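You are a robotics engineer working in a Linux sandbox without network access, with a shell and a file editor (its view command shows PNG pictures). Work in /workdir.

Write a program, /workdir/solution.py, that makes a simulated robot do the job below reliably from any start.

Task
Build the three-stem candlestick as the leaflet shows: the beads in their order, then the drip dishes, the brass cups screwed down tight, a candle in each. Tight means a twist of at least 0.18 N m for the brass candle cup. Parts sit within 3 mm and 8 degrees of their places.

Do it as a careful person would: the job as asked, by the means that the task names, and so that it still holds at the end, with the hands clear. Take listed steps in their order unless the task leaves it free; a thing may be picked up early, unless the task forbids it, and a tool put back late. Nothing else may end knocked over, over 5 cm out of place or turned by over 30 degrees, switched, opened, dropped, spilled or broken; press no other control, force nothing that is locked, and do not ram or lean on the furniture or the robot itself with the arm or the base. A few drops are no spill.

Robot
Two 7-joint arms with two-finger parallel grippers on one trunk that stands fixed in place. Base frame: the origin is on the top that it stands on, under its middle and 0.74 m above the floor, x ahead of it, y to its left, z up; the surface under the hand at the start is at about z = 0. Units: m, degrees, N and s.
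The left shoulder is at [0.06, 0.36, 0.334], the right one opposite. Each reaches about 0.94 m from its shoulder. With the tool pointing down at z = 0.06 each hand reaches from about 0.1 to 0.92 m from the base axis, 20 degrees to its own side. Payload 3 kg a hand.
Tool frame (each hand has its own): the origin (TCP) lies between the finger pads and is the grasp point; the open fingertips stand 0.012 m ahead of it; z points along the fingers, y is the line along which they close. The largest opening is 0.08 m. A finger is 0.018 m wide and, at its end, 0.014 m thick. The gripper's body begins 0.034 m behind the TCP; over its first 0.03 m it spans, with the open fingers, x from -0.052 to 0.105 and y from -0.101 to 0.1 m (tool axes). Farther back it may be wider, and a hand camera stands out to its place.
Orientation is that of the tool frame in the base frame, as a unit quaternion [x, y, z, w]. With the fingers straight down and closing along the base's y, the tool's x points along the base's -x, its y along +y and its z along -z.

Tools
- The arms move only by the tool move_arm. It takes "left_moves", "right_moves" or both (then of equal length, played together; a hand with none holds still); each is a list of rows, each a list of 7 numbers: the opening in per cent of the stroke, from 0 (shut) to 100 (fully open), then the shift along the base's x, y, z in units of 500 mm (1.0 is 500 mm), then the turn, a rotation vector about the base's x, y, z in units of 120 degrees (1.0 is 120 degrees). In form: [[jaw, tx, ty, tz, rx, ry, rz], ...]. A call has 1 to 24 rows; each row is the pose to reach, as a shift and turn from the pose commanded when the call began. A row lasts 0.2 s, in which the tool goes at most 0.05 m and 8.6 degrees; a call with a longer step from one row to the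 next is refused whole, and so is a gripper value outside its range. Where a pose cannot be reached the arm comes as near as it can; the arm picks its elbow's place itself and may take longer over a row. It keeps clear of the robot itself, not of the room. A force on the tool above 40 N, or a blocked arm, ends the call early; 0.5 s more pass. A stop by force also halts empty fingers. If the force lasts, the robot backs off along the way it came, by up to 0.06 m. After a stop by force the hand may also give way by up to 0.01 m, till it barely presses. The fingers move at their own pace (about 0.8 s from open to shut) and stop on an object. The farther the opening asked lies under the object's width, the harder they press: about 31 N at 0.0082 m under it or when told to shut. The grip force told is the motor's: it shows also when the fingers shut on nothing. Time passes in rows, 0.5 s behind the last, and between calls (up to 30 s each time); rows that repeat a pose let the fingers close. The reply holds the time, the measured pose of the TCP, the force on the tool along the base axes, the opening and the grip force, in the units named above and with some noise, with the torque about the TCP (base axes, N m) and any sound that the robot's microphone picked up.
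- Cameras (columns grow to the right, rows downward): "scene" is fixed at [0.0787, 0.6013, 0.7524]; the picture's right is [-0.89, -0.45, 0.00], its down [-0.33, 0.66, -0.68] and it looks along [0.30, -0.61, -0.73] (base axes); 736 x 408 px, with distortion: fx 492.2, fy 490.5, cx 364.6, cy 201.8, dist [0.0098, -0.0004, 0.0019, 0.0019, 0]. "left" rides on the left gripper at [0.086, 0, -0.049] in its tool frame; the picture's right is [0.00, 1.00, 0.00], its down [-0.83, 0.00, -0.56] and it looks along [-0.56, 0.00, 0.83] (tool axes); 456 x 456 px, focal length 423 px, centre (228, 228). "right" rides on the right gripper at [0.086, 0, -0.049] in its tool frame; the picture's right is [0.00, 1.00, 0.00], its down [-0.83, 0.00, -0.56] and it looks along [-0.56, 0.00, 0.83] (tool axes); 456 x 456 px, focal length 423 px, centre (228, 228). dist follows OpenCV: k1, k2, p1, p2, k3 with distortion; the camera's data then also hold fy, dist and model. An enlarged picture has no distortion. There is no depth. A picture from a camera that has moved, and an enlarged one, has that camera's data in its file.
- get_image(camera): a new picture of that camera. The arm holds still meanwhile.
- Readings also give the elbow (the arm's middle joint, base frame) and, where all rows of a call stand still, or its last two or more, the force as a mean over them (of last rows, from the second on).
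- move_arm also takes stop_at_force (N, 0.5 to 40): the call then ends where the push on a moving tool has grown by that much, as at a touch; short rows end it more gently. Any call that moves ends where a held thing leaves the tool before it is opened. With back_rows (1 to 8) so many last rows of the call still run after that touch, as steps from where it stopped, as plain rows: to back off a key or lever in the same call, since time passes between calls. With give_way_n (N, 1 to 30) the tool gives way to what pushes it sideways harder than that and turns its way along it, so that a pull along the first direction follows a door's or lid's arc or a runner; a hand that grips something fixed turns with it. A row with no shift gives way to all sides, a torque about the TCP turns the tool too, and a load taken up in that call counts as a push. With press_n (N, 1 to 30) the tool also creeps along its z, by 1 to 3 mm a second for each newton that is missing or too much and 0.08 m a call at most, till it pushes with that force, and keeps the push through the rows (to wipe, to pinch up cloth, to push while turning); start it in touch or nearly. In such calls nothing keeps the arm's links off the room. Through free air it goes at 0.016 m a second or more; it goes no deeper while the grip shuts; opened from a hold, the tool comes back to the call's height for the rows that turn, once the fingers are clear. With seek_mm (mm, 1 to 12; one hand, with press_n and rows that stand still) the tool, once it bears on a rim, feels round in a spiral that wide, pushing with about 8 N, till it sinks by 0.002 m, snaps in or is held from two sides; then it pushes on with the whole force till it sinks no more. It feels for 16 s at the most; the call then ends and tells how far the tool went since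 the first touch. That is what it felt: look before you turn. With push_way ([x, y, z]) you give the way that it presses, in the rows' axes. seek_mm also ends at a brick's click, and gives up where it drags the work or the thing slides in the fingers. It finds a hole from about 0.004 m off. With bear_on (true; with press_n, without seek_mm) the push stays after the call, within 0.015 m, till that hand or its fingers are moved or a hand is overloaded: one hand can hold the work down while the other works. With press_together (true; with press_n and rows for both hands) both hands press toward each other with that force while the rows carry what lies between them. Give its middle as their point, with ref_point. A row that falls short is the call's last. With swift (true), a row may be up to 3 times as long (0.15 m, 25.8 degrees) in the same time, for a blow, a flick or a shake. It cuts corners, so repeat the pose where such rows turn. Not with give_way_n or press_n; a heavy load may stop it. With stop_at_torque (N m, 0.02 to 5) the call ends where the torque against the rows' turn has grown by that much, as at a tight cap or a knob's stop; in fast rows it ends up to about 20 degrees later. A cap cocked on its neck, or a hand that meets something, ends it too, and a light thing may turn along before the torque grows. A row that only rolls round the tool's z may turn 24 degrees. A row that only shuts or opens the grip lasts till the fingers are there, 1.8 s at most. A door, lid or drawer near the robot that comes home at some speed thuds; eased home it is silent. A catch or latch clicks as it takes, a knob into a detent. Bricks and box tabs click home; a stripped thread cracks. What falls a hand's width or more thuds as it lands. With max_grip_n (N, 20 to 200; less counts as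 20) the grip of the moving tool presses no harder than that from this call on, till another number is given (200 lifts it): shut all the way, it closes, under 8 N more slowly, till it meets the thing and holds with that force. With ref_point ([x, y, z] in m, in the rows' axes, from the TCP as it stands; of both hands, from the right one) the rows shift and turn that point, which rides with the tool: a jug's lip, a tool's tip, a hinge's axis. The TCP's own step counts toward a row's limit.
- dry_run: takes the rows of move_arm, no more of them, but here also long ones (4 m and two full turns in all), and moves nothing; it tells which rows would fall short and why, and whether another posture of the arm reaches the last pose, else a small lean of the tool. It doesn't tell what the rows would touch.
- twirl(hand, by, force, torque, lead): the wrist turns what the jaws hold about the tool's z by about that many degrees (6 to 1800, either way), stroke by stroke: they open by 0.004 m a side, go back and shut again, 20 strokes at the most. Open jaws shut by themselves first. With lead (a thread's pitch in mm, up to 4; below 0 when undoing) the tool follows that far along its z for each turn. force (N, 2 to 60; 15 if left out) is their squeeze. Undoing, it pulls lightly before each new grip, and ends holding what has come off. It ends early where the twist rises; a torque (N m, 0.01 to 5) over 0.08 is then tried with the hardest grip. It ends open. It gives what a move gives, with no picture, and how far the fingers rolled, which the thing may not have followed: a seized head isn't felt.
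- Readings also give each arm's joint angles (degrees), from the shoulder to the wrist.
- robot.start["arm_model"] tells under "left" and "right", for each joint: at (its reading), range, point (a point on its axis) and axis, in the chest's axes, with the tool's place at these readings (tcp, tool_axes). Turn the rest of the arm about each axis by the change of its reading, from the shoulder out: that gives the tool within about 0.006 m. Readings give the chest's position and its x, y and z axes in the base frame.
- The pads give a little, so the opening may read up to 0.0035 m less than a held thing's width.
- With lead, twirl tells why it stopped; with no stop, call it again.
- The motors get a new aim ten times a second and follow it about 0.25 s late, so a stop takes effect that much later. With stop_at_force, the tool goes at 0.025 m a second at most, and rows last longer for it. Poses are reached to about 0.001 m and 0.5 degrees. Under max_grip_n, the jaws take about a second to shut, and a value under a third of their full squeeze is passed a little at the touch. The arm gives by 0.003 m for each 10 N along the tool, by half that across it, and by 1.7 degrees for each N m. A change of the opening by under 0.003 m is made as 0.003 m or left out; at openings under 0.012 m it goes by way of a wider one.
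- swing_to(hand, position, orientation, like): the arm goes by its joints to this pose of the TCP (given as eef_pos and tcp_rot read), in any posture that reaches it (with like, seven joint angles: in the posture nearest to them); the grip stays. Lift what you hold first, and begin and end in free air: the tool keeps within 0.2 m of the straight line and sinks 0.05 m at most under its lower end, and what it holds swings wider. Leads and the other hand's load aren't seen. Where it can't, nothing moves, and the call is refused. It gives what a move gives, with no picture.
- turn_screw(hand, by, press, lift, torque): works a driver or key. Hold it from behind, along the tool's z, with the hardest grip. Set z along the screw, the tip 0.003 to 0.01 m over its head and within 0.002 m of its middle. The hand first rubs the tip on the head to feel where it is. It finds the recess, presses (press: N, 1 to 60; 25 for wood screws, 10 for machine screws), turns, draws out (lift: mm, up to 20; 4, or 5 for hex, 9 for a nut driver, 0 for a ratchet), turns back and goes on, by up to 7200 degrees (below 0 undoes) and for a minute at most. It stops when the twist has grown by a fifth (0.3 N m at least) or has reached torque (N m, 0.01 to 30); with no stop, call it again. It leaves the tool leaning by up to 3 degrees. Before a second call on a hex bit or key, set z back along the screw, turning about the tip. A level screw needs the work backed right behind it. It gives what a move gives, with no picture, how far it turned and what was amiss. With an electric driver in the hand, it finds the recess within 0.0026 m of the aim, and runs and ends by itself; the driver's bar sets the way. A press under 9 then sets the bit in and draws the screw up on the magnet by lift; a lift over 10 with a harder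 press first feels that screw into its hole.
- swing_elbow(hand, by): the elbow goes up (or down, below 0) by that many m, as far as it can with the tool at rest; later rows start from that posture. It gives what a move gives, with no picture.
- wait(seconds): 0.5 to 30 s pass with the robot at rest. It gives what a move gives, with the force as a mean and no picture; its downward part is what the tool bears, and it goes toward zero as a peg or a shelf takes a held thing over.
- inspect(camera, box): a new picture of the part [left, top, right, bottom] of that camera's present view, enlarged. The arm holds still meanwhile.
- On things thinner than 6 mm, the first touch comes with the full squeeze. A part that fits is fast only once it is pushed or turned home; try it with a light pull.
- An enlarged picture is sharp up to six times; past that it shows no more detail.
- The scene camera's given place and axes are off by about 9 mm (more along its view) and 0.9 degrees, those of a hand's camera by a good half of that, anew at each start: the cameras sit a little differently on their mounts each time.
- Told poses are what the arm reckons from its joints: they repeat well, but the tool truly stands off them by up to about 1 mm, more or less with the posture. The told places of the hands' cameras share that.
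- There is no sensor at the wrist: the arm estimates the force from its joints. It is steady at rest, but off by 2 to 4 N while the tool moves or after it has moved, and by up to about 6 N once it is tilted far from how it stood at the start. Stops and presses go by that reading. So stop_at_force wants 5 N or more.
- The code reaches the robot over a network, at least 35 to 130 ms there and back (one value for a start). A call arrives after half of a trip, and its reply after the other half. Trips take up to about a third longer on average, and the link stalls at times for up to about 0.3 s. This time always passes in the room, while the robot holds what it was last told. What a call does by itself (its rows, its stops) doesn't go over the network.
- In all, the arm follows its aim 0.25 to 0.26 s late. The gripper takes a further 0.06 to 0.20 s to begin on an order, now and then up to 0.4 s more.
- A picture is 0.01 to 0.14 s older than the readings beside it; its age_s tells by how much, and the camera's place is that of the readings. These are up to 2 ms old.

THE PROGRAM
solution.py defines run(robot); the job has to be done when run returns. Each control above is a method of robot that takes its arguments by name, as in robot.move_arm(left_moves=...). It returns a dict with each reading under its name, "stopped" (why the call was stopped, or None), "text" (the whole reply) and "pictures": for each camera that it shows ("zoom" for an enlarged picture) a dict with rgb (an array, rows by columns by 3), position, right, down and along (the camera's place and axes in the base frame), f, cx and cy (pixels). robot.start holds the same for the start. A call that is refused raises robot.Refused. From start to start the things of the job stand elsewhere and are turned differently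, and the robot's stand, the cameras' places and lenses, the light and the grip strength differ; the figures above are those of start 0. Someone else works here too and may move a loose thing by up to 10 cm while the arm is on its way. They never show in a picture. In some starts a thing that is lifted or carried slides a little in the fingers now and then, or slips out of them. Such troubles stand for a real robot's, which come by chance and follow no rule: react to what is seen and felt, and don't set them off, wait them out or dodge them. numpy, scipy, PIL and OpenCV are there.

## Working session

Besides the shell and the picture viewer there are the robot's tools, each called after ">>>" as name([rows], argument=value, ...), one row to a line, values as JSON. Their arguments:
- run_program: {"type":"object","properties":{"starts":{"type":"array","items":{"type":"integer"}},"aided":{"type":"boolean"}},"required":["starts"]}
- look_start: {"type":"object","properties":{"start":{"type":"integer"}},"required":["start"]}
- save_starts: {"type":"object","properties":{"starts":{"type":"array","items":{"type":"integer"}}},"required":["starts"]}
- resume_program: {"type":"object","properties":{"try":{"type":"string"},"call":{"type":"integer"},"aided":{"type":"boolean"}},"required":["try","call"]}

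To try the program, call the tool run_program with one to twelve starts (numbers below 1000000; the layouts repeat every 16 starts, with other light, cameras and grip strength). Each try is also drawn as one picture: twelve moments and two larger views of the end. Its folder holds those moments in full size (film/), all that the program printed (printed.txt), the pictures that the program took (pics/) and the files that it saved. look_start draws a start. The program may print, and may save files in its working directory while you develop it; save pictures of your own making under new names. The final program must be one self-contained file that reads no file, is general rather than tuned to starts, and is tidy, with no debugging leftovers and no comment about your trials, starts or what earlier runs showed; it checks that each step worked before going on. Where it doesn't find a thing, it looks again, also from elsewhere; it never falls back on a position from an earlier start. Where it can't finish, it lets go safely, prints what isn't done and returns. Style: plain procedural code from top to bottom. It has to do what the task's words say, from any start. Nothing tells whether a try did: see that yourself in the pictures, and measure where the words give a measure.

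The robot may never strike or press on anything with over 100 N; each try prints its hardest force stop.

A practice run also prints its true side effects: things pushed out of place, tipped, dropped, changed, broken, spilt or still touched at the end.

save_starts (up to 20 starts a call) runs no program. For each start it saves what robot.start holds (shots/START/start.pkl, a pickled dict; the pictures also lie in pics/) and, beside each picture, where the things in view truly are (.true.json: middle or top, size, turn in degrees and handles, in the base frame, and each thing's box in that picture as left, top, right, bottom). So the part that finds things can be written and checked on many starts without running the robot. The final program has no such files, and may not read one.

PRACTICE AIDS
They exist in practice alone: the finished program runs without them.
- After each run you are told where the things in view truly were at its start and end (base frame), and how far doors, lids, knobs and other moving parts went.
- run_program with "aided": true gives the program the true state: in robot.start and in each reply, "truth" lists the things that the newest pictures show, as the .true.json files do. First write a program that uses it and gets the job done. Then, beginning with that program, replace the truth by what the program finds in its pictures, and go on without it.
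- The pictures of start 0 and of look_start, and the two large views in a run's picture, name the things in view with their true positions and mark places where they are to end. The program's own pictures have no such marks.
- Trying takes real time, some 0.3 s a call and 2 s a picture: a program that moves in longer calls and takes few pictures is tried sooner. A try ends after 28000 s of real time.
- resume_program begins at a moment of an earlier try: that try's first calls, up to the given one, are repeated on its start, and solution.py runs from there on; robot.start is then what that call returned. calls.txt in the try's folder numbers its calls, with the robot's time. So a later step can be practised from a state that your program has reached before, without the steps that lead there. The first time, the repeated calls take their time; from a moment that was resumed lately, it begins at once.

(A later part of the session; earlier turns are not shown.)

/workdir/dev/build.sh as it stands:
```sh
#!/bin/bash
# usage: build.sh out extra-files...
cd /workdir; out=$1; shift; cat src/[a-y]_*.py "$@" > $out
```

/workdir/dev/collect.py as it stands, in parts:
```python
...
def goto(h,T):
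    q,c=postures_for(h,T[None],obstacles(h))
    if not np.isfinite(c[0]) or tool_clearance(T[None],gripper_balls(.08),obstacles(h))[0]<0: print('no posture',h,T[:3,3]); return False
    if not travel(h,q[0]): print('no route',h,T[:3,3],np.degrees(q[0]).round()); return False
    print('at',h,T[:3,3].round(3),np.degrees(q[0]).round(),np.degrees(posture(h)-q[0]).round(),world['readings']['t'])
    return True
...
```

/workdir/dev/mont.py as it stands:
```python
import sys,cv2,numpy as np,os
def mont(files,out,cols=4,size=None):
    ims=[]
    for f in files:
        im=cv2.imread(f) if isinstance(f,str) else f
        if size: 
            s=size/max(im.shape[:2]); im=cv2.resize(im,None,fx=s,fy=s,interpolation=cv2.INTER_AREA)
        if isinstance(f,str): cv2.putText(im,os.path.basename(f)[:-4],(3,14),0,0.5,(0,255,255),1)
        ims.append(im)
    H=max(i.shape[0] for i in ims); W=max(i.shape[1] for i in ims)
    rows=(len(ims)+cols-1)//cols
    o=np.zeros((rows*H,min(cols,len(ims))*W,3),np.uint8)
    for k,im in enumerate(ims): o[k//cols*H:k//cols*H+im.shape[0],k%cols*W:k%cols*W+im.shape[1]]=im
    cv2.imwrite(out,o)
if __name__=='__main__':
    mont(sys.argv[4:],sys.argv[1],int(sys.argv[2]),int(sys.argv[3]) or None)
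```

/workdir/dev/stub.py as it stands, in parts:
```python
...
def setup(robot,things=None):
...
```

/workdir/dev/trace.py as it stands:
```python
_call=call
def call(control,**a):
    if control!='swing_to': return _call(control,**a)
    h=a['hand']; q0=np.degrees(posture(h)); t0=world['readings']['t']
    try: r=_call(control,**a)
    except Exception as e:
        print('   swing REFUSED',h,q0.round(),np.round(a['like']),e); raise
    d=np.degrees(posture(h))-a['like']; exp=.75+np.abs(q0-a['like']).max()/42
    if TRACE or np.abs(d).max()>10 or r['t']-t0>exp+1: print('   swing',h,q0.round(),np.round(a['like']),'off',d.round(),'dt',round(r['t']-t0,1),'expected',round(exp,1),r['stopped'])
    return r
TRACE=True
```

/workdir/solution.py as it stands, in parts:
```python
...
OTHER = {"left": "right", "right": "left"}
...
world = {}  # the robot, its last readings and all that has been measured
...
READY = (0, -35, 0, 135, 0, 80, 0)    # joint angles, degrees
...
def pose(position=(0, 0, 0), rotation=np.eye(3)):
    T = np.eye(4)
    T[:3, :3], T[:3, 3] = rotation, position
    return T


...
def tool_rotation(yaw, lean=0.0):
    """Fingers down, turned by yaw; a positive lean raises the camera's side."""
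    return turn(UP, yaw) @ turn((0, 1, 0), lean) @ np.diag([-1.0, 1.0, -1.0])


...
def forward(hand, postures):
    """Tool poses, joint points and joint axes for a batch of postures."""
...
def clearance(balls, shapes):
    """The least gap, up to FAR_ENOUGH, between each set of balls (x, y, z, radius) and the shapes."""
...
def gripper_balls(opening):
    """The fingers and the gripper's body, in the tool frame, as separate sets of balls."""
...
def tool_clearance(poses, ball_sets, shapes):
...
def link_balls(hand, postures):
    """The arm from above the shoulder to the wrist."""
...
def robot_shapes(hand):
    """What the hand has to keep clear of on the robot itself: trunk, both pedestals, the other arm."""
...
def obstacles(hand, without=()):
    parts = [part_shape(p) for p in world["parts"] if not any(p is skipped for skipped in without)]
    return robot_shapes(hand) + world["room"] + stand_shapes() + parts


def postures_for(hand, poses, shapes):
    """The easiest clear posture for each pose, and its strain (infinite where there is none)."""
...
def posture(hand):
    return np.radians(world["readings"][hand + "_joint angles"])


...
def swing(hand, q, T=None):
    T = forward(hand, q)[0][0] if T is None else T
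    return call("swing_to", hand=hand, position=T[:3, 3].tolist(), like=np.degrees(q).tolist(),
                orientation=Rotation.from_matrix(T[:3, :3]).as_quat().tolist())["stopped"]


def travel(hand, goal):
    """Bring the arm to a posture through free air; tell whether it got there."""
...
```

>>> run_program(starts=[2], aided=true)

```text
start 2: the program ran to its end; ended at 120 s after 40 calls; force stops 0; side effects: none; picture: runs/008_start2/film.png
truly, at the start (base frame, m): green barrel bead middle [0.485, 0.258, 0.029], turned 21.0 degrees; blue round bead middle [0.483, -0.131, 0.028], turned -158.0 degrees; drip dish middle [0.217, 0.094, 0.02], turned 36.0 degrees; purple spindle bead middle [0.385, 0.178, 0.028], turned -118.0 degrees; yellow drum bead middle [0.415, -0.313, 0.027], turned -163.0 degrees; orange disc bead middle [0.374, 0.31, 0.023], turned -173.0 degrees; drip dish middle [0.236, 0.0, 0.02], turned -113.0 degrees; green barrel bead middle [0.518, -0.024, 0.018], turned 90.0 degrees; blue round bead middle [0.527, 0.164, 0.02], turned -55.0 degrees; drip dish middle [0.172, -0.174, 0.008], turned 127.0 degrees; red candle middle [0.28, -0.175, 0.053], turned -90.0 degrees; red candle middle [0.28, -0.225, 0.053], turned -90.0 degrees; red candle middle [0.28, -0.275, 0.053], turned -90.0 degrees; brass candle cup middle [0.313, 0.147, 0.026], turned 32.0 degrees; brass candle cup middle [0.314, 0.356, 0.017], turned 92.0 degrees; brass candle cup middle [0.227, 0.288, 0.026], turned -6.0 degrees
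truly, at the end (base frame, m): green barrel bead middle [0.485, 0.258, 0.029], turned 21.0 degrees; blue round bead middle [0.483, -0.131, 0.028], turned -158.0 degrees; drip dish middle [0.217, 0.094, 0.02], turned 36.0 degrees; purple spindle bead middle [0.385, 0.178, 0.028], turned -118.0 degrees; yellow drum bead middle [0.415, -0.313, 0.027], turned -163.0 degrees; orange disc bead middle [0.374, 0.31, 0.023], turned -173.0 degrees; drip dish middle [0.236, 0.0, 0.02], turned -113.0 degrees; green barrel bead middle [0.518, -0.024, 0.018], turned 90.0 degrees; blue round bead middle [0.527, 0.164, 0.02], turned -55.0 degrees; drip dish middle [0.172, -0.174, 0.008], turned 127.0 degrees; red candle middle [0.28, -0.175, 0.053], turned -90.0 degrees; red candle middle [0.28, -0.225, 0.053], turned -90.0 degrees; red candle middle [0.28, -0.275, 0.053], turned -90.0 degrees; brass candle cup middle [0.313, 0.147, 0.026], turned 32.0 degrees; brass candle cup middle [0.314, 0.356, 0.017], turned 92.0 degrees; brass candle cup middle [0.227, 0.288, 0.026], turned -6.0 degrees
70.  -0.  80.   0.] [  0. -35.   0. 135.   0.  80. 112.] off [-2.  0.  1. -0.  1.  0. -1.] dt 3.4 expected 3.4 None
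   swing left [ -2. -35.   1. 135.   1.  80. 111.] [   0.  -35.    0.  135.    0.   80. -202.] off [ 3. -0. -2.  0. -1. -0.  1.] dt 8.2 expected 8.2 None
   swing left [   3.  -35.   -2.  135.   -1.   80. -201.] [  0. -35.   0. 135.   0. -25.   0.] off [ 2.  0. -1.  0.  2. -0. -3.] dt 5.5 expected 5.5 None
   swing left [  2. -35.  -1. 135.   2. -25.  -3.] [ 30. -20.   0. 135.   0. 165.   0.] off [-2.  0.  2. -0. -1.  0. -2.] dt 5.3 expected 5.3 None
   swing left [ 28. -20.   2. 135.  -1. 165.  -2.] [  0. -30.  70. 135.  40.  80.   0.] off [ 0.  1. -0. -0. -1. -0.  0.] dt 2.8 expected 2.8 None
   swing left [  0. -29.  70. 135.  39.  80.   0.] [ 70. -30. -70. 135. -40.  80.   0.] off [-2.  3.  2.  0.  2. -2. -2.] dt 4.7 expected 4.1 None
   swing left [ 68. -27. -68. 135. -38.  78.  -2.] [ 50.  30.   0.  50.   0. 100.   0.] off [ 0.  1. -1. -1.  1.  1. -0.] dt 3.3 expected 2.8 None
   swing left [ 50.  31.  -1.  49.   1. 101.  -0.] [  0. -35.   0. 135.   0.  80.   0.] off [ 0.  0. -0.  0.  0. -0. -0.] dt 3.2 expected 2.8 None
follow left [  0. -30.  70. 135.  40.  80.   0.] off [ 34.  18. -30.   2. -17. -10.  14.] dt 4.5 None err [0.3 0.1 0.8]
follow left [ 70. -30. -70. 135. -40.  80.   0.] off [-74.  20.  68.   2.  24. -12. -20.] dt 6.0 None err [-0.   1.   0.1]
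follow left [ 58. -53.   7. 150.  -9.  96. -49.] off [-17.  -3.  12.   0.   8.  -1. -12.] dt 3.5 None err [-0.1  0.1  0.4]
follow left [  0. -35.   0. 135.   0.  80.   0.] off [-5.  0.  4. -0.  2.  0. -2.] dt 3.5 None err [ 0.3 -0.6 -0.4]
follow left [  0. -85.   0. 115.   0.  80.   0.] off [-4. -0. -1.  0.  3.  0. -3.] dt 3.2 None err [-0.7 -0.2 -0.1]
follow left [ 43.  -7.   9. 120.  14.  65.  97.] off [-59.  -9.  54.  -1.  14.   5. -10.] dt 5.9 None err [-0.  -0.6  0.8]
follow left [  60.   30.    0.   70.    0.   80. -150.] off [-38.  15.  62.  -2. -39.   8.  18.] dt 12.3 None err [0.2 0.  0.9]
follow left [ 10. -30.   0. 160.   0.  60.  50.] off [-27.  -3.  28.  -1.  16.   2. -13.] dt 9.8 None err [ 0.  -0.   0.8]
follow left [ 50.  10.   0. 120. -60.  60.   0.] off [-50.   7.  55.  -1. -11.  11.   4.] dt 4.8 None err [-0.5 -0.   0.4]
follow left [ 40.  10.   0. 120.  60.  60.   0.] off [-72.  26.  79.   4. -39. -20.  23.] dt 6.9 None err [-0.2 -0.2  0.5]
follow left [  0. -35.   0. 135.   0.  80.   0.] off [-41.  -7.  30.  -1.  20.   4. -20.] dt 4.8 None err [-0.1 -0.3  0.1]
```

```bash
cd /workdir; cat runs/008_start2/printed.txt | head -24 | cut -c1-220
```

```text
follow right [  0. -35.   0. 135.   0.  80.   0.] off [ 4. -0. -3.  0. -2.  0.  2.] dt 2.6 None err [-0.7  0.4  0.2]
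follow right [  0. -85.   0. 115.   0.  80.   0.] off [ 2.  0.  0.  0. -2. -0.  2.] dt 3.6 None err [ 1.7  0.5 -0.2]
follow left [  0. -35.   0. 135.   0.  80.   0.] off [ 2. -0. -2.  0. -1.  0.  1.] dt 1.7 None err [-0.  -0.1 -0.1]
   swing left [  2. -35.  -2. 135.  -1.  80.   1.] [  0. -55.   0. 125.   0.  80.   0.] off [0. 0. 0. 0. 0. 0. 0.] dt 2.2 expected 1.2 None
   swing left [  0. -55.   0. 125.   0.  80.   0.] [  0. -65.   0. 125.   0.  80.   0.] off [ 0.  0.  0.  0.  0. -0.  0.] dt 1.1 expected 1.0 None
   swing left [  0. -65.   0. 125.   0.  80.   0.] [  0. -72.   0. 125.   0.  80.   0.] off [ 0.  0.  0.  0.  0. -0.  0.] dt 1.0 expected 0.9 None
   swing left [  0. -72.   0. 125.   0.  80.   0.] [  0. -78.   0. 125.   0.  80.   0.] off [0. 0. 0. 0. 0. 0. 0.] dt 1.0 expected 0.9 None
   swing left [  0. -78.   0. 125.   0.  80.   0.] [  0. -85.   0. 125.   0.  80.   0.] off [ 0.  0.  0.  0.  0.  0. -0.] dt 1.8 expected 0.9 None
   swing left [  0. -85.   0. 125.   0.  80.  -0.] [  0. -40.   0. 165.   0.  80.   0.] off [ 0.  0.  0. -0.  0.  0.  0.] dt 2.1 expected 1.8 None
   swing left [  0. -40.   0. 165.   0.  80.   0.] [  0. -50.   0. 170.   0.  80.   0.] off [ 0.  0.  0. -0. -0.  0.  0.] dt 1.1 expected 1.0 None
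   swing left [  0. -50.   0. 170.  -0.  80.   0.] [  0. -35.   0. 135.   0.  80. 112.] off [-2.  0.  1. -0.  1.  0. -1.] dt 3.4 expected 3.4 None
   swing left [ -2. -35.   1. 135.   1.  80. 111.] [   0.  -35.    0.  135.    0.   80. -202.] off [ 3. -0. -2.  0. -1. -0.  1.] dt 8.2 expected 8.2 None
   swing left [   3.  -35.   -2.  135.   -1.   80. -201.] [  0. -35.   0. 135.   0. -25.   0.] off [ 2.  0. -1.  0.  2. -0. -3.] dt 5.5 expected 5.5 None
   swing left [  2. -35.  -1. 135.   2. -25.  -3.] [ 30. -20.   0. 135.   0. 165.   0.] off [-2.  0.  2. -0. -1.  0. -2.] dt 5.3 expected 5.3 None
   swing left [ 28. -20.   2. 135.  -1. 165.  -2.] [  0. -30.  70. 135.  40.  80.   0.] off [ 0.  1. -0. -0. -1. -0.  0.] dt 2.8 expected 2.8 None
   swing left [  0. -29.  70. 135.  39.  80.   0.] [ 70. -30. -70. 135. -40.  80.   0.] off [-2.  3.  2.  0.  2. -2. -2.] dt 4.7 expected 4.1 None
   swing left [ 68. -27. -68. 135. -38.  78.  -2.] [ 50.  30.   0.  50.   0. 100.   0.] off [ 0.  1. -1. -1.  1.  1. -0.] dt 3.3 expected 2.8 None
   swing left [ 50.  31.  -1.  49.   1. 101.  -0.] [  0. -35.   0. 135.   0.  80.   0.] off [ 0.  0. -0.  0.  0. -0. -0.] dt 3.2 expected 2.8 None
follow left [  0. -30.  70. 135.  40.  80.   0.] off [ 34.  18. -30.   2. -17. -10.  14.] dt 4.5 None err [0.3 0.1 0.8]
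follow left [ 70. -30. -70. 135. -40.  80.   0.] off [-74.  20.  68.   2.  24. -12. -20.] dt 6.0 None err [-0.   1.   0.1]
follow left [ 58. -53.   7. 150.  -9.  96. -49.] off [-17.  -3.  12.   0.   8.  -1. -12.] dt 3.5 None err [-0.1  0.1  0.4]
follow left [  0. -35.   0. 135.   0.  80.   0.] off [-5.  0.  4. -0.  2.  0. -2.] dt 3.5 None err [ 0.3 -0.6 -0.4]
follow left [  0. -85.   0. 115.   0.  80.   0.] off [-4. -0. -1.  0.  3.  0. -3.] dt 3.2 None err [-0.7 -0.2 -0.1]
follow left [ 43.  -7.   9. 120.  14.  65.  97.] off [-59.  -9.  54.  -1.  14.   5. -10.] dt 5.9 None err [-0.  -0.6  0.8]
```

```bash
cd /workdir; cat > dev/t1.py <<'EOF'
def run(robot):
    setup(robot); R=np.radians
    swing('right',R(READY)); swing('left',R(READY)); swing('right',R([0,-80,0,130,0,80,0]))
    for q in ([0,-85,0,125,0,80,0],[0,-85,0,125,0,80,-49],[0,-85,0,120,0,80,0],[0,-85,0,115,0,80,0],[0,-70,0,100,0,80,0],[0,-60,0,90,0,80,0],[0,-80,0,130,0,80,-150],[0,-80,0,130,0,80,90],[0,-85,0,115,0,110,0],[0,-40,0,80,0,120,0]):
        try: swing('left',R(q))
        except Exception as e: pass
        try: swing('left',R(READY))
        except Exception as e: pass
        if np.abs(posture('left')-R(READY)).max()>.3: print('lost'); break
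    for T in (pose((.42,.12,.4),tool_rotation(10,100)),pose((.42,.12,.55),tool_rotation(10,135)),pose((.35,.12,.45),tool_rotation(90,90)),pose((.35,.1,.45),tool_rotation(-90,85)),pose((.35,.2,.45),tool_rotation(0,-20))):
        if goto('left',T): robot.get_image(camera='left')
EOF
dev/build.sh solution.py dev/stub.py dev/trace.py dev/collect.py dev/t1.py
```

```text
(no output)
```

>>> run_program(starts=[15], aided=true)

```text
start 15: the program crashed; ended at 4 s after 3 calls; force stops 0; side effects: none; picture: runs/009_start15/film.png
truly, at the start (base frame, m): green barrel bead middle [0.449, 0.369, 0.029], turned 109.0 degrees; blue round bead middle [0.463, -0.083, 0.028], turned -85.0 degrees; drip dish middle [0.234, 0.202, 0.02], turned 110.0 degrees; purple spindle bead middle [0.354, 0.239, 0.028], turned 168.0 degrees; yellow drum bead middle [0.363, -0.25, 0.027], turned 174.0 degrees; orange disc bead middle [0.375, 0.32, 0.023], turned -90.0 degrees; drip dish middle [0.243, 0.059, 0.02], turned 42.0 degrees; green barrel bead middle [0.491, 0.034, 0.029], turned -71.0 degrees; blue round bead middle [0.441, 0.217, 0.028], turned -160.0 degrees; drip dish middle [0.188, -0.129, 0.008], turned -132.0 degrees; red candle middle [0.28, -0.125, 0.053], turned -90.0 degrees; red candle middle [0.28, -0.175, 0.053], turned -90.0 degrees; red candle middle [0.28, -0.225, 0.053], turned -90.0 degrees; brass candle cup middle [0.269, -0.021, 0.026], turned -148.0 degrees; brass candle cup middle [0.25, 0.277, 0.026], turned -155.0 degrees; brass candle cup middle [0.258, 0.36, 0.026], turned -168.0 degrees
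truly, at the end (base frame, m): green barrel bead middle [0.449, 0.369, 0.029], turned 109.0 degrees; blue round bead middle [0.463, -0.083, 0.028], turned -85.0 degrees; drip dish middle [0.234, 0.202, 0.02], turned 110.0 degrees; purple spindle bead middle [0.354, 0.239, 0.028], turned 168.0 degrees; yellow drum bead middle [0.363, -0.25, 0.027], turned 174.0 degrees; orange disc bead middle [0.375, 0.32, 0.023], turned -90.0 degrees; drip dish middle [0.243, 0.059, 0.02], turned 42.0 degrees; green barrel bead middle [0.491, 0.034, 0.029], turned -71.0 degrees; blue round bead middle [0.441, 0.217, 0.028], turned -160.0 degrees; drip dish middle [0.188, -0.129, 0.008], turned -132.0 degrees; red candle middle [0.28, -0.125, 0.053], turned -90.0 degrees; red candle middle [0.28, -0.175, 0.053], turned -90.0 degrees; red candle middle [0.28, -0.225, 0.053], turned -90.0 degrees; brass candle cup middle [0.269, -0.021, 0.026], turned -148.0 degrees; brass candle cup middle [0.25, 0.277, 0.026], turned -155.0 degrees; brass candle cup middle [0.258, 0.36, 0.026], turned -168.0 degrees
   swing right [ 35.   6.   6. 120.  -1.  54.  41.] [  0. -35.   0. 135.   0.  80.   0.] off [ 0.  0.  0.  0. -0. -0.  0.] dt 2.7 expected 1.7 None
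   swing left [-13. -11.   0. 136.   0.  54. -13.] [  0. -35.   0. 135.   0.  80.   0.] off [-0. -0.  0.  0.  0. -0.  0.] dt 1.5 expected 1.4 None
   swing REFUSED right [  0. -35.   0. 135.  -0.  80.   0.] [  0. -80.   0. 130.   0.  80.   0.] it found no way there; nothing moved
Traceback (most recent call last):
  File "solution.py", line 468, in run
    swing('right',R(READY)); swing('left',R(READY)); swing('right',R([0,-80,0,130,0,80,0]))
                                                     ~~~~~^^^^^^^^^^^^^^^^^^^^^^^^^^^^^^^^^
  File "solution.py", line 366, in swing
    return call("swing_to", hand=hand, position=T[:3, 3].tolist(), like=np.degrees(q).tolist(),
           ~~~~^^^^^^^^^^^^^^^^^^^^^^^^^^^^^^^^^^^^^^^^^^^^^^^^^^^^^^^^^^^^^^^^^^^^^^^^^^^^^^^^
  File "solution.py", line 424, in call
    try: r=_call(control,**a)
           ~~~~~^^^^^^^^^^^^^
  File "solution.py", line 282, in call
    reply = getattr(world["robot"], control)(**arguments)
Refused: it found no way there; nothing moved
```

```bash
cd /workdir; cat runs/009_start15/printed.txt | head -16 | cut -c1-220 | cut -d']' -f2-;  python3 dev/mont.py view/m.png 5 0 $(ls runs/009_start15/pics/*left.png | tail -n +2)
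```

```text
 [  0. -35.   0. 135.   0.  80.   0.] off [ 0.  0.  0.  0. -0. -0.  0.] dt 2.7 expected 1.7 None
 [  0. -35.   0. 135.   0.  80.   0.] off [-0. -0.  0.  0.  0. -0.  0.] dt 1.5 expected 1.4 None
 [  0. -80.   0. 130.   0.  80.   0.] it found no way there; nothing moved
Traceback (most recent call last):
(Robot())
  File "solution.py", line 468, in run
))
                                                     ~~~~~^^^^^^^^^^^^^^^^^^^^^^^^^^^^^^^^^
  File "solution.py", line 366, in swing
.tolist(), like=np.degrees(q).tolist(),
           ~~~~^^^^^^^^^^^^^^^^^^^^^^^^^^^^^^^^^^^^^^^^^^^^^^^^^^^^^^^^^^^^^^^^^^^^^^^^^^^^^^^^
).as_quat().tolist())["stopped"]
                ^^^^^^^^^^^^^^^^^^^^^^^^^^^^^^^^^^^^^^^^^^^^^^^^^^^^^^^^^^^^^^^Traceback (most recent call last):
  File "/workdir/dev/mont.py", line 16, in <module>
    mont(sys.argv[4:],sys.argv[1],int(sys.argv[2]),int(sys.argv[3]) or None)
    ~~~~^^^^^^^^^^^^^^^^^^^^^^^^^^^^^^^^^^^^^^^^^^^^^^^^^^^^^^^^^^^^^^^^^^^^
  File "/workdir/dev/mont.py", line 10, in mont
    H=max(i.shape[0] for i in ims); W=max(i.shape[1] for i in ims)
ValueError: max() iterable argument is empty
```

```bash
cd /workdir; cat > dev/t1.py <<'EOF'
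def run(robot):
    setup(robot); R=np.radians
    swing('right',R(READY)); swing('left',R(READY))
    for q2 in (-55,-68,-80): swing('right',R([0,q2,0,130,0,80,0]))
    for T in (pose((.42,.12,.4),tool_rotation(10,100)),pose((.42,.12,.55),tool_rotation(10,135)),pose((.35,.12,.45),tool_rotation(90,90)),pose((.35,.1,.45),tool_rotation(-90,85)),pose((.35,.2,.45),tool_rotation(0,-20))):
        try:
            if goto('left',T): robot.get_image(camera='left')
        except Exception as e: print(e)
    swing('left',R(READY))
    for q in ([0,-60,0,130,0,80,0],[0,-65,0,130,0,80,0],[0,-70,0,130,0,80,0],[0,-75,0,130,0,80,0],[0,-70,0,150,0,80,0],[0,-75,0,165,0,80,0],[0,-60,0,90,0,80,0],[0,-40,0,80,0,120,0],[50,45,0,50,0,100,0],[50,60,0,20,0,100,0],[0,-60,90,130,0,80,0]):
        e0=np.array(world['readings']['left_elbow']); print('elbow',e0,forward('left',R(q))[1][0,3].round(3))
        try: swing('left',R(q))
        except Exception as e: pass
        try: swing('left',R(READY))
        except Exception as e: pass
        if np.abs(posture('left')-R(READY)).max()>.3: print('lost'); break
EOF
dev/build.sh solution.py dev/stub.py dev/trace.py dev/collect.py dev/t1.py
```

```text
(no output)
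```

>>> run_program(starts=[15], aided=true)

```text
start 15: the program ran to its end; ended at 61 s after 39 calls; force stops 0; side effects: none; picture: runs/010_start15/film.png
truly, at the start (base frame, m): green barrel bead middle [0.449, 0.369, 0.029], turned 109.0 degrees; blue round bead middle [0.463, -0.083, 0.028], turned -85.0 degrees; drip dish middle [0.234, 0.202, 0.02], turned 110.0 degrees; purple spindle bead middle [0.354, 0.239, 0.028], turned 168.0 degrees; yellow drum bead middle [0.363, -0.25, 0.027], turned 174.0 degrees; orange disc bead middle [0.375, 0.32, 0.023], turned -90.0 degrees; drip dish middle [0.243, 0.059, 0.02], turned 42.0 degrees; green barrel bead middle [0.491, 0.034, 0.029], turned -71.0 degrees; blue round bead middle [0.441, 0.217, 0.028], turned -160.0 degrees; drip dish middle [0.188, -0.129, 0.008], turned -132.0 degrees; red candle middle [0.28, -0.125, 0.053], turned -90.0 degrees; red candle middle [0.28, -0.175, 0.053], turned -90.0 degrees; red candle middle [0.28, -0.225, 0.053], turned -90.0 degrees; brass candle cup middle [0.269, -0.021, 0.026], turned -148.0 degrees; brass candle cup middle [0.25, 0.277, 0.026], turned -155.0 degrees; brass candle cup middle [0.258, 0.36, 0.026], turned -168.0 degrees
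truly, at the end (base frame, m): green barrel bead middle [0.449, 0.369, 0.029], turned 109.0 degrees; blue round bead middle [0.463, -0.083, 0.028], turned -85.0 degrees; drip dish middle [0.234, 0.202, 0.02], turned 110.0 degrees; purple spindle bead middle [0.354, 0.239, 0.028], turned 168.0 degrees; orange disc bead middle [0.375, 0.32, 0.023], turned -90.0 degrees; drip dish middle [0.243, 0.059, 0.02], turned 42.0 degrees; green barrel bead middle [0.491, 0.034, 0.029], turned -71.0 degrees; blue round bead middle [0.441, 0.217, 0.028], turned -160.0 degrees; drip dish middle [0.188, -0.129, 0.008], turned -132.0 degrees; red candle middle [0.28, -0.125, 0.053], turned -90.0 degrees; red candle middle [0.28, -0.175, 0.053], turned -90.0 degrees; brass candle cup middle [0.269, -0.021, 0.026], turned -148.0 degrees; brass candle cup middle [0.25, 0.277, 0.026], turned -155.0 degrees; brass candle cup middle [0.258, 0.36, 0.026], turned -168.0 degrees
 80.   0.] off [ 0.  0. -0. -0. -0.  0.  0.] dt 0.9 expected 0.8 None
elbow [-0.0529  0.3602  0.6399] [-0.209  0.36   0.52 ]
   swing left [  0. -35.  -0. 135.  -0.  80.   0.] [  0. -70.   0. 150.   0.  80.   0.] off [ 0. -0.  0.  0. -0.  0.  0.] dt 1.8 expected 1.6 None
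   swing left [  0. -70.   0. 150.  -0.  80.   0.] [  0. -35.   0. 135.   0.  80.   0.] off [ 0.  0. -0.  0.  0.  0. -0.] dt 1.8 expected 1.6 None
elbow [-0.0541  0.3611  0.64  ] [-0.224  0.36   0.495]
   swing left [  0. -35.  -0. 135.   0.  80.  -0.] [  0. -75.   0. 165.   0.  80.   0.] off [ 0. -0. -0.  0.  0.  0.  0.] dt 1.9 expected 1.7 None
   swing left [  0. -75.  -0. 165.   0.  80.   0.] [  0. -35.   0. 135.   0.  80.   0.] off [ 0.  0. -0.  0.  0.  0.  0.] dt 1.9 expected 1.7 None
elbow [-0.054   0.36    0.6401] [-0.173  0.36   0.563]
   swing left [  0. -35.  -0. 135.   0.  80.   0.] [  0. -60.   0.  90.   0.  80.   0.] off [-62.   5.  -9.  -4.  56.  22. -32.] dt 2.5 expected 1.8 None
   swing left [-62. -55.  -9.  86.  56. 102. -32.] [  0. -35.   0. 135.   0.  80.   0.] off [ 0.  0.  0. -0. -0.  0.  0.] dt 2.6 expected 2.2 None
elbow [-0.0531  0.3599  0.64  ] [-0.08   0.36   0.629]
   swing left [  0. -35.   0. 135.  -0.  80.   0.] [  0. -40.   0.  80.   0. 120.   0.] off [ 0.  0.  0.  0. -0.  0. -0.] dt 2.5 expected 2.1 None
   swing left [  0. -40.   0.  80.  -0. 120.  -0.] [  0. -35.   0. 135.   0.  80.   0.] off [ 0. -0.  0.  0.  0. -0. -0.] dt 2.3 expected 2.1 None
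elbow [-0.055   0.3598  0.6399] [0.241 0.144 0.499]
   swing left [  0. -35.   0. 135.   0.  80.  -0.] [ 50.  45.   0.  50.   0. 100.   0.] off [-1. -0.  3.  0. -2. -0.  1.] dt 3.2 expected 2.8 None
   swing left [ 49.  45.   3.  50.  -2. 100.   1.] [  0. -35.   0. 135.   0.  80.   0.] off [ 0. -0. -0.  0.  0. -0. -0.] dt 3.2 expected 2.8 None
elbow [-0.0549  0.3611  0.6401] [0.262 0.119 0.421]
   swing left [  0. -35.  -0. 135.   0.  80.  -0.] [ 50.  60.   0.  20.   0. 100.   0.] off [-0.  0.  1. -1. -1.  0.  0.] dt 4.0 expected 3.5 None
   swing left [ 50.  60.   1.  19.  -1. 100.   0.] [  0. -35.   0. 135.   0.  80.   0.] off [ 1. -0. -1.  0. -0. -0.  0.] dt 4.1 expected 3.5 None
elbow [-0.055   0.362   0.6399] [-0.214  0.277  0.492]
   swing REFUSED left [  1. -35.  -1. 135.  -0.  80.   0.] [  0. -60.  90. 130.   0.  80.   0.] it found no way there; nothing moved
   swing left [  1. -35.  -1. 135.  -0.  80.   0.] [  0. -35.   0. 135.   0.  80.   0.] off [ 1. -0. -0.  0. -0. -0.  0.] dt 1.0 expected 0.8 None
```

```bash
cd /workdir; cat runs/010_start15/printed.txt | grep -v '^   swing.*\[  0. -35.   0. 135.   0.  80.   0.\] off' | cut -c1-220 | sed 's/swing left \[[^]]*\]//' ;  python3 dev/mont.py view/m.png 5 0 $(ls runs/010_start15/pics/*left.png | tail -n +2)
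```

```text
   swing right [  0. -35.  -0. 135.  -0.  80.   0.] [  0. -55.   0. 130.   0.  80.   0.] off [ 0. -0. -0.  0.  0.  0.  0.] dt 1.5 expected 1.2 None
   swing right [  0. -55.  -0. 130.   0.  80.   0.] [  0. -68.   0. 130.   0.  80.   0.] off [ 0. -0. -0.  0. -0. -0.  0.] dt 1.2 expected 1.1 None
   swing right [  0. -68.  -0. 130.  -0.  80.   0.] [  0. -80.   0. 130.   0.  80.   0.] off [ 0. -0.  0.  0. -0.  0.  0.] dt 1.4 expected 1.0 None
    [  9.  27.   7.  97.  48. 145.  41.] off [-1.  0.  1. -0. -0. -0.  0.] dt 2.6 expected 2.3 None
at left [0.42 0.12 0.4 ] [  9.  27.   7.  97.  48. 145.  41.] [-1.  0.  1. -0. -0. -0.  0.] 10.3
    [ -9.  19.  26. 115.  97. 156.  85.] off [-0.  0.  0.  0. -0. -0. -0.] dt 2.1 expected 1.9 None
at left [0.42 0.12 0.55] [ -9.  19.  26. 115.  97. 156.  85.] [-0.  0.  0.  0. -0. -0. -0.] 12.4
    [ 24. -44. -12. 164.  90.  73.  58.] off [-0. -0.  0.  0.  0. -0. -0.] dt 2.9 expected 2.7 None
at left [0.35 0.12 0.45] [ 24. -44. -12. 164.  90.  73.  58.] [-0. -0.  0.  0.  0. -0. -0.] 15.3
    [ 41. -18.  -4. 132.  24. 110.  12.] off [-0. -0.  0.  0.  0.  0. -0.] dt 2.5 expected 2.3 None
    [ 58.  10.   5. 106. -44. 140. -38.] off [-4.  0.  4. -0. -0.  1.  1.] dt 2.4 expected 2.4 None
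at left [0.35 0.1  0.45] [ 58.  10.   5. 106. -44. 140. -38.] [-4.  0.  4. -0. -0.  1.  1.] 20.2
    [ 28. -54.   5. 151.  -7.  66.  34.] off [-0. -0. -0.  0.  0. -0. -0.] dt 2.7 expected 2.5 None
at left [0.35 0.2  0.45] [ 28. -54.   5. 151.  -7.  66.  34.] [-0. -0. -0.  0.  0. -0. -0.] 22.9
elbow [-0.0529  0.36    0.6409] [-0.173  0.36   0.563]
   swing REFUSED left [  0. -35.  -0. 135.   0.  80.  -0.] [  0. -60.   0. 130.   0.  80.   0.] it found no way there; nothing moved
elbow [-0.0529  0.3602  0.6399] [-0.192  0.36   0.542]
   swing REFUSED left [  0. -35.   0. 135.  -0.  80.   0.] [  0. -65.   0. 130.   0.  80.   0.] it found no way there; nothing moved
elbow [-0.0529  0.3602  0.6399] [-0.209  0.36   0.52 ]
   swing REFUSED left [  0. -35.   0. 135.  -0.  80.   0.] [  0. -70.   0. 130.   0.  80.   0.] it found no way there; nothing moved
elbow [-0.0529  0.3602  0.6399] [-0.224  0.36   0.495]
   swing REFUSED left [  0. -35.   0. 135.  -0.  80.   0.] [  0. -75.   0. 130.   0.  80.   0.] it found no way there; nothing moved
elbow [-0.0529  0.3602  0.6399] [-0.209  0.36   0.52 ]
    [  0. -70.   0. 150.   0.  80.   0.] off [ 0. -0.  0.  0. -0.  0.  0.] dt 1.8 expected 1.6 None
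elbow [-0.0541  0.3611  0.64  ] [-0.224  0.36   0.495]
    [  0. -75.   0. 165.   0.  80.   0.] off [ 0. -0. -0.  0.  0.  0.  0.] dt 1.9 expected 1.7 None
elbow [-0.054   0.36    0.6401] [-0.173  0.36   0.563]
    [  0. -60.   0.  90.   0.  80.   0.] off [-62.   5.  -9.  -4.  56.  22. -32.] dt 2.5 expected 1.8 None
elbow [-0.0531  0.3599  0.64  ] [-0.08   0.36   0.629]
    [  0. -40.   0.  80.   0. 120.   0.] off [ 0.  0.  0.  0. -0.  0. -0.] dt 2.5 expected 2.1 None
elbow [-0.055   0.3598  0.6399] [0.241 0.144 0.499]
    [ 50.  45.   0.  50.   0. 100.   0.] off [-1. -0.  3.  0. -2. -0.  1.] dt 3.2 expected 2.8 None
elbow [-0.0549  0.3611  0.6401] [0.262 0.119 0.421]
    [ 50.  60.   0.  20.   0. 100.   0.] off [-0.  0.  1. -1. -1.  0.  0.] dt 4.0 expected 3.5 None
elbow [-0.055   0.362   0.6399] [-0.214  0.277  0.492]
   swing REFUSED left [  1. -35.  -1. 135.  -0.  80.   0.] [  0. -60.  90. 130.   0.  80.   0.] it found no way there; nothing moved
```

View /workdir/view/m.png

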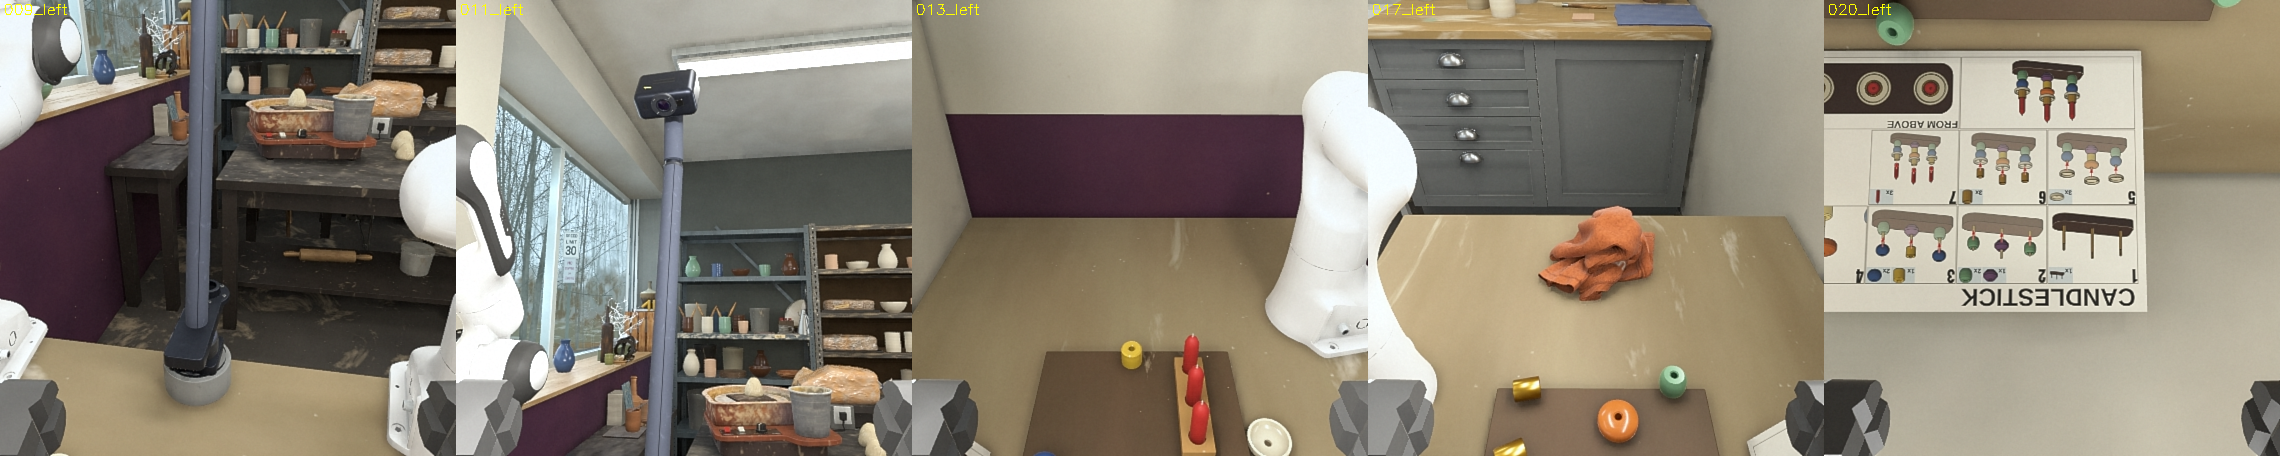

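```bash
cd /workdir; cat > dev/t1.py <<'EOF'
def run(robot):
    global TRACE
    setup(robot); R=np.radians; rng=np.random.default_rng(int(abs(robot.start['left_eef_pos'][0])*1e4)); TRACE=False
    h='left' if robot.start['left_eef_pos'][1]>.4 else 'right'
    swing('right',R(READY)); swing('left',R(READY))
    for q2 in (-50,-60,-70,-80): swing(OTHER[h],R([0,q2,0,130,0,80,0]))
    n=0; worst=[]
    for i in range(400):
        T=pose((rng.uniform(.12,.52),rng.uniform(-.4,.4),rng.uniform(.08,.25)),tool_rotation(rng.uniform(0,360),rng.choice([0,0,0,-30,-15,20,35,50])))
        sh=obstacles(h); q,c=postures_for(h,T[None],sh)
        if not c[0]<1.5 or tool_clearance(T[None],gripper_balls(.08),sh)[0]<0.005: continue
        g=min(tool_clearance(T[None],gripper_balls(.08),robot_shapes(h))[0],clearance(link_balls(h,q),robot_shapes(h))[0])
        try: ok=travel(h,q[0])
        except Setback as e: print(e); break
        d=np.degrees(np.abs(posture(h)-q[0]).max()); worst.append(d); n+=1
        if not ok or d>10: print('^^ ok',ok,T[:3,3].round(2),'robot gap',round(g,3),np.degrees(q[0]).round())
        if n>=100: break
    print(n,np.percentile(worst,[50,90,99]))
EOF
dev/build.sh solution.py dev/stub.py dev/trace.py dev/collect.py dev/t1.py
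```

```text
(no output)
```

>>> run_program(starts=[15,13], aided=true)

```text
start 15: the program ran to its end; ended at 429 s after 168 calls; force stops 0; side effects: none; picture: runs/011_start15/film.png
truly, at the start (base frame, m): green barrel bead middle [0.449, 0.369, 0.029], turned 109.0 degrees; blue round bead middle [0.463, -0.083, 0.028], turned -85.0 degrees; drip dish middle [0.234, 0.202, 0.02], turned 110.0 degrees; purple spindle bead middle [0.354, 0.239, 0.028], turned 168.0 degrees; yellow drum bead middle [0.363, -0.25, 0.027], turned 174.0 degrees; orange disc bead middle [0.375, 0.32, 0.023], turned -90.0 degrees; drip dish middle [0.243, 0.059, 0.02], turned 42.0 degrees; green barrel bead middle [0.491, 0.034, 0.029], turned -71.0 degrees; blue round bead middle [0.441, 0.217, 0.028], turned -160.0 degrees; drip dish middle [0.188, -0.129, 0.008], turned -132.0 degrees; red candle middle [0.28, -0.125, 0.053], turned -90.0 degrees; red candle middle [0.28, -0.175, 0.053], turned -90.0 degrees; red candle middle [0.28, -0.225, 0.053], turned -90.0 degrees; brass candle cup middle [0.269, -0.021, 0.026], turned -148.0 degrees; brass candle cup middle [0.25, 0.277, 0.026], turned -155.0 degrees; brass candle cup middle [0.258, 0.36, 0.026], turned -168.0 degrees
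truly, at the end (base frame, m): green barrel bead middle [0.449, 0.369, 0.029], turned 109.0 degrees; blue round bead middle [0.463, -0.083, 0.028], turned -85.0 degrees; drip dish middle [0.234, 0.202, 0.02], turned 110.0 degrees; purple spindle bead middle [0.354, 0.239, 0.028], turned 168.0 degrees; orange disc bead middle [0.375, 0.32, 0.023], turned -90.0 degrees; drip dish middle [0.243, 0.059, 0.02], turned 42.0 degrees; green barrel bead middle [0.491, 0.034, 0.029], turned -71.0 degrees; blue round bead middle [0.441, 0.217, 0.028], turned -160.0 degrees; drip dish middle [0.188, -0.129, 0.008], turned -132.0 degrees; red candle middle [0.28, -0.125, 0.053], turned -90.0 degrees; red candle middle [0.28, -0.175, 0.053], turned -90.0 degrees; brass candle cup middle [0.269, -0.021, 0.026], turned -148.0 degrees; brass candle cup middle [0.25, 0.277, 0.026], turned -155.0 degrees; brass candle cup middle [0.258, 0.36, 0.026], turned -168.0 degrees; orange t-shirt middle [0.364, 0.632, 0.032], its own corners (two of the hem, then the upper outer ends) [[0.359, 0.711, 0.001], [0.368, 0.639, 0.001], [0.266, 0.583, 0.001], [0.441, 0.687, 0.001]], the middle of its top edge [0.342, 0.548, 0.005], 21% lying open; candlestick base middle [0.385, 0.05, 0.076], turned -90.0 degrees
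nd no way there; nothing moved
   swing REFUSED left [ 44.  12.   7. 120.  -2.  48.  31.] [ 70.  30.   6.  99.  -4.  52. -45.] it found no way there; nothing moved
   swing REFUSED left [ 56.  19.   8. 108.  -3.  54.  -7.] [ 70.  30.   6.  99.  -4.  52. -45.] it found no way there; nothing moved
   swing REFUSED left [ 56.  19.   8. 108.  -3.  54.  -7.] [ 70.  30.   6.  99.  -4.  52. -45.] it found no way there; nothing moved
   swing REFUSED left [ 62.  22.   8. 102.  -4.  57. -26.] [ 70.  30.   6.  99.  -4.  52. -45.] it found no way there; nothing moved
^^ ok False [ 0.23 -0.29  0.19] robot gap 0.011 [ 70.  30.   6.  99.  -4.  52. -45.]
   swing left [  45.    1.    2.  140.   -0.   40. -146.] [  16.    2.    8.  145.   -0.   34. -177.] off [ 16.  -0. -16.  -0.   1.   0.  -0.] dt 1.7 expected 1.5 None
   swing left [  22.  -26.  -25.  160.  -15.   45. -189.] [  51.    5.   10.  142.   -9.   63. -189.] off [ 3. -0. -3. -0.  0.  0. -0.] dt 2.7 expected 1.6 None
   swing left [ 69.  28.   1.  98. -42.  62. -68.] [   3.    3.    3.  126.   -8.   81. -192.] off [ 10.  -0. -10.   0.   0.  -0.  -0.] dt 3.8 expected 3.7 None
^^ ok True [0.49 0.34 0.25] robot gap 0.03 [   3.    3.    3.  126.   -8.   81. -192.]
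   swing REFUSED left [ 42. -12.   6. 163.  50.  67.  27.] [ 73.  36.   3.  95. -22.  61. -47.] it found no way there; nothing moved
   swing REFUSED left [ 42. -12.   6. 163.  50.  67.  27.] [ 73.  36.   3.  95. -22.  61. -47.] it found no way there; nothing moved
   swing REFUSED left [ 55.   9.   6. 128.  14.  68.  -9.] [ 73.  36.   3.  95. -22.  61. -47.] it found no way there; nothing moved
   swing REFUSED left [ 55.   9.   6. 128.  14.  68.  -9.] [ 73.  36.   3.  95. -22.  61. -47.] it found no way there; nothing moved
   swing REFUSED left [ 62.  20.   7. 110.  -4.  69. -28.] [ 73.  36.   3.  95. -22.  61. -47.] it found no way there; nothing moved
^^ ok False [ 0.27 -0.25  0.14] robot gap 0.02 [ 73.  36.   3.  95. -22.  61. -47.]
   swing REFUSED left [ -1. -35.   0. 135.   0.  80.  70.] [ 75.  -4.   8. 138. -40.  25.  67.] it found no way there; nothing moved
   swing REFUSED left [ -1. -35.   1. 135.   0.  80.  79.] [ 75.  -4.   8. 138. -40.  25.  67.] it found no way there; nothing moved
   swing REFUSED left [ -0. -35.   0. 135.   0.  80.  85.] [ 75.  -4.   8. 138. -40.  25.  67.] it found no way there; nothing moved
^^ ok False [ 0.13 -0.19  0.18] robot gap 0.009 [ 77.   9.   3. 137. -64.  17.  90.]
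100 [ 1.89534283  4.60301199 20.03398549]

start 13: the program ran to its end; ended at 440 s after 168 calls; force stops 0; side effects: none; picture: runs/011_start13/film.png
truly, at the start (base frame, m): green barrel bead middle [0.4, 0.27, 0.029], turned -90.0 degrees; blue round bead middle [0.296, -0.183, 0.028], turned 147.0 degrees; drip dish middle [0.22, 0.09, 0.02], turned -90.0 degrees; purple spindle bead middle [0.325, 0.19, 0.028], turned -90.0 degrees; yellow drum bead middle [0.475, -0.278, 0.015], turned -91.0 degrees; orange disc bead middle [0.325, 0.27, 0.023], turned -90.0 degrees; drip dish middle [0.158, 0.006, 0.017], turned 106.0 degrees; green barrel bead middle [0.417, -0.045, 0.029], turned 64.0 degrees; blue round bead middle [0.421, 0.092, 0.028], turned -64.0 degrees; drip dish middle [0.131, -0.147, 0.008], turned 140.0 degrees; red candle middle [0.23, -0.175, 0.053], turned -90.0 degrees; red candle middle [0.23, -0.225, 0.053], turned -90.0 degrees; red candle middle [0.23, -0.275, 0.053], turned -90.0 degrees; brass candle cup middle [0.087, 0.114, 0.014], turned 3.0 degrees; brass candle cup middle [0.044, 0.248, 0.014], turned 168.0 degrees; brass candle cup middle [0.271, 0.267, 0.026], turned -160.0 degrees
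truly, at the end (base frame, m): green barrel bead middle [0.4, 0.27, 0.029], turned -90.0 degrees; blue round bead middle [0.296, -0.183, 0.028], turned 147.0 degrees; drip dish middle [0.22, 0.09, 0.02], turned -90.0 degrees; purple spindle bead middle [0.325, 0.19, 0.028], turned -90.0 degrees; yellow drum bead middle [0.475, -0.278, 0.015], turned -91.0 degrees; orange disc bead middle [0.325, 0.27, 0.023], turned -90.0 degrees; drip dish middle [0.158, 0.006, 0.017], turned 106.0 degrees; green barrel bead middle [0.417, -0.045, 0.029], turned 64.0 degrees; blue round bead middle [0.421, 0.092, 0.028], turned -64.0 degrees; drip dish middle [0.131, -0.147, 0.008], turned 140.0 degrees; brass candle cup middle [0.087, 0.114, 0.014], turned 3.0 degrees; brass candle cup middle [0.044, 0.248, 0.014], turned 168.0 degrees; brass candle cup middle [0.271, 0.267, 0.026], turned -160.0 degrees; candlestick base middle [0.335, 0.0, 0.076], turned -90.0 degrees; candlestick board middle [0.305, 0.0, 0.014], turned -90.0 degrees; candlestick leaflet middle [0.58, -0.028, 0.133], turned -88.0 degrees
   swing right [ 40.  10.   1. 126. -22.  42.  89.] [ 50.  -3.   3. 140.  11.  49. -21.] off [-10.  -0.  10.   0.   1.   0.  -1.] dt 3.5 expected 3.4 None
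   swing right [  15.   -6.   -0.  145.   21.   45. -116.] [ 34.   1.   4. 137.  -0.  43.  61.] off [-12.   0.  12.  -0.  -0.   0.   0.] dt 5.1 expected 4.9 None
^^ ok True [ 0.45 -0.06  0.22] robot gap 0.03 [ 34.   1.   4. 137.  -0.  43.  61.]
   swing right [  -6.    7.   10.  149.  -15.   53. -190.] [ 17.   1.   2. 151. 146.  25.  20.] off [-15.   0.  15.  -0.   0.  -0.  -1.] dt 5.8 expected 5.8 None
^^ ok True [ 0.48 -0.21  0.15] robot gap 0.03 [ 17.   1.   2. 151. 146.  25.  20.]
   swing right [  2.   1.  18. 151. 146.  24.  19.] [ -1.  -3.   0. 163.   0.  20.  80.] off [-10.  -0.  10.   0.   1.  -0.  -1.] dt 4.3 expected 4.2 None
^^ ok True [ 0.42 -0.36  0.11] robot gap 0.03 [ -1.  -3.   0. 163.   0.  20.  80.]
^^ ok False [0.37 0.31 0.11] robot gap 0.03 [62. 48.  4. 79. -3. 53.  0.]
   swing right [  38.   12.   33.  134. -124.   -2.  -69.] [  28.  -11.    1.  154. -124.   19.  -41.] off [-2. -0.  2. -0. -0. -0.  0.] dt 2.6 expected 1.5 None
^^ ok False [0.43 0.35 0.13] robot gap 0.03 [ 55.  59.   8.  58.   9.  58. -75.]
   swing right [ 26.   0.  17. 141.  10.  53.  12.] [ 58.   1.  14. 132.  22.  76.  29.] off [-18.   0.  18.  -0.  -1.   0.   1.] dt 1.8 expected 1.5 None
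^^ ok True [0.13 0.05 0.23] robot gap 0.009 [ 58.   1.  14. 132.  22.  76.  29.]
   swing right [ 37.   1.   7. 140.   0.  38. -77.] [ 69.  -2.  -0. 144.   0.  38. 116.] off [-22.  -0.  22.   0.   1.  -0.  -0.] dt 5.3 expected 5.3 None
100 [ 1.79075786  6.17189042 87.99810299]
```

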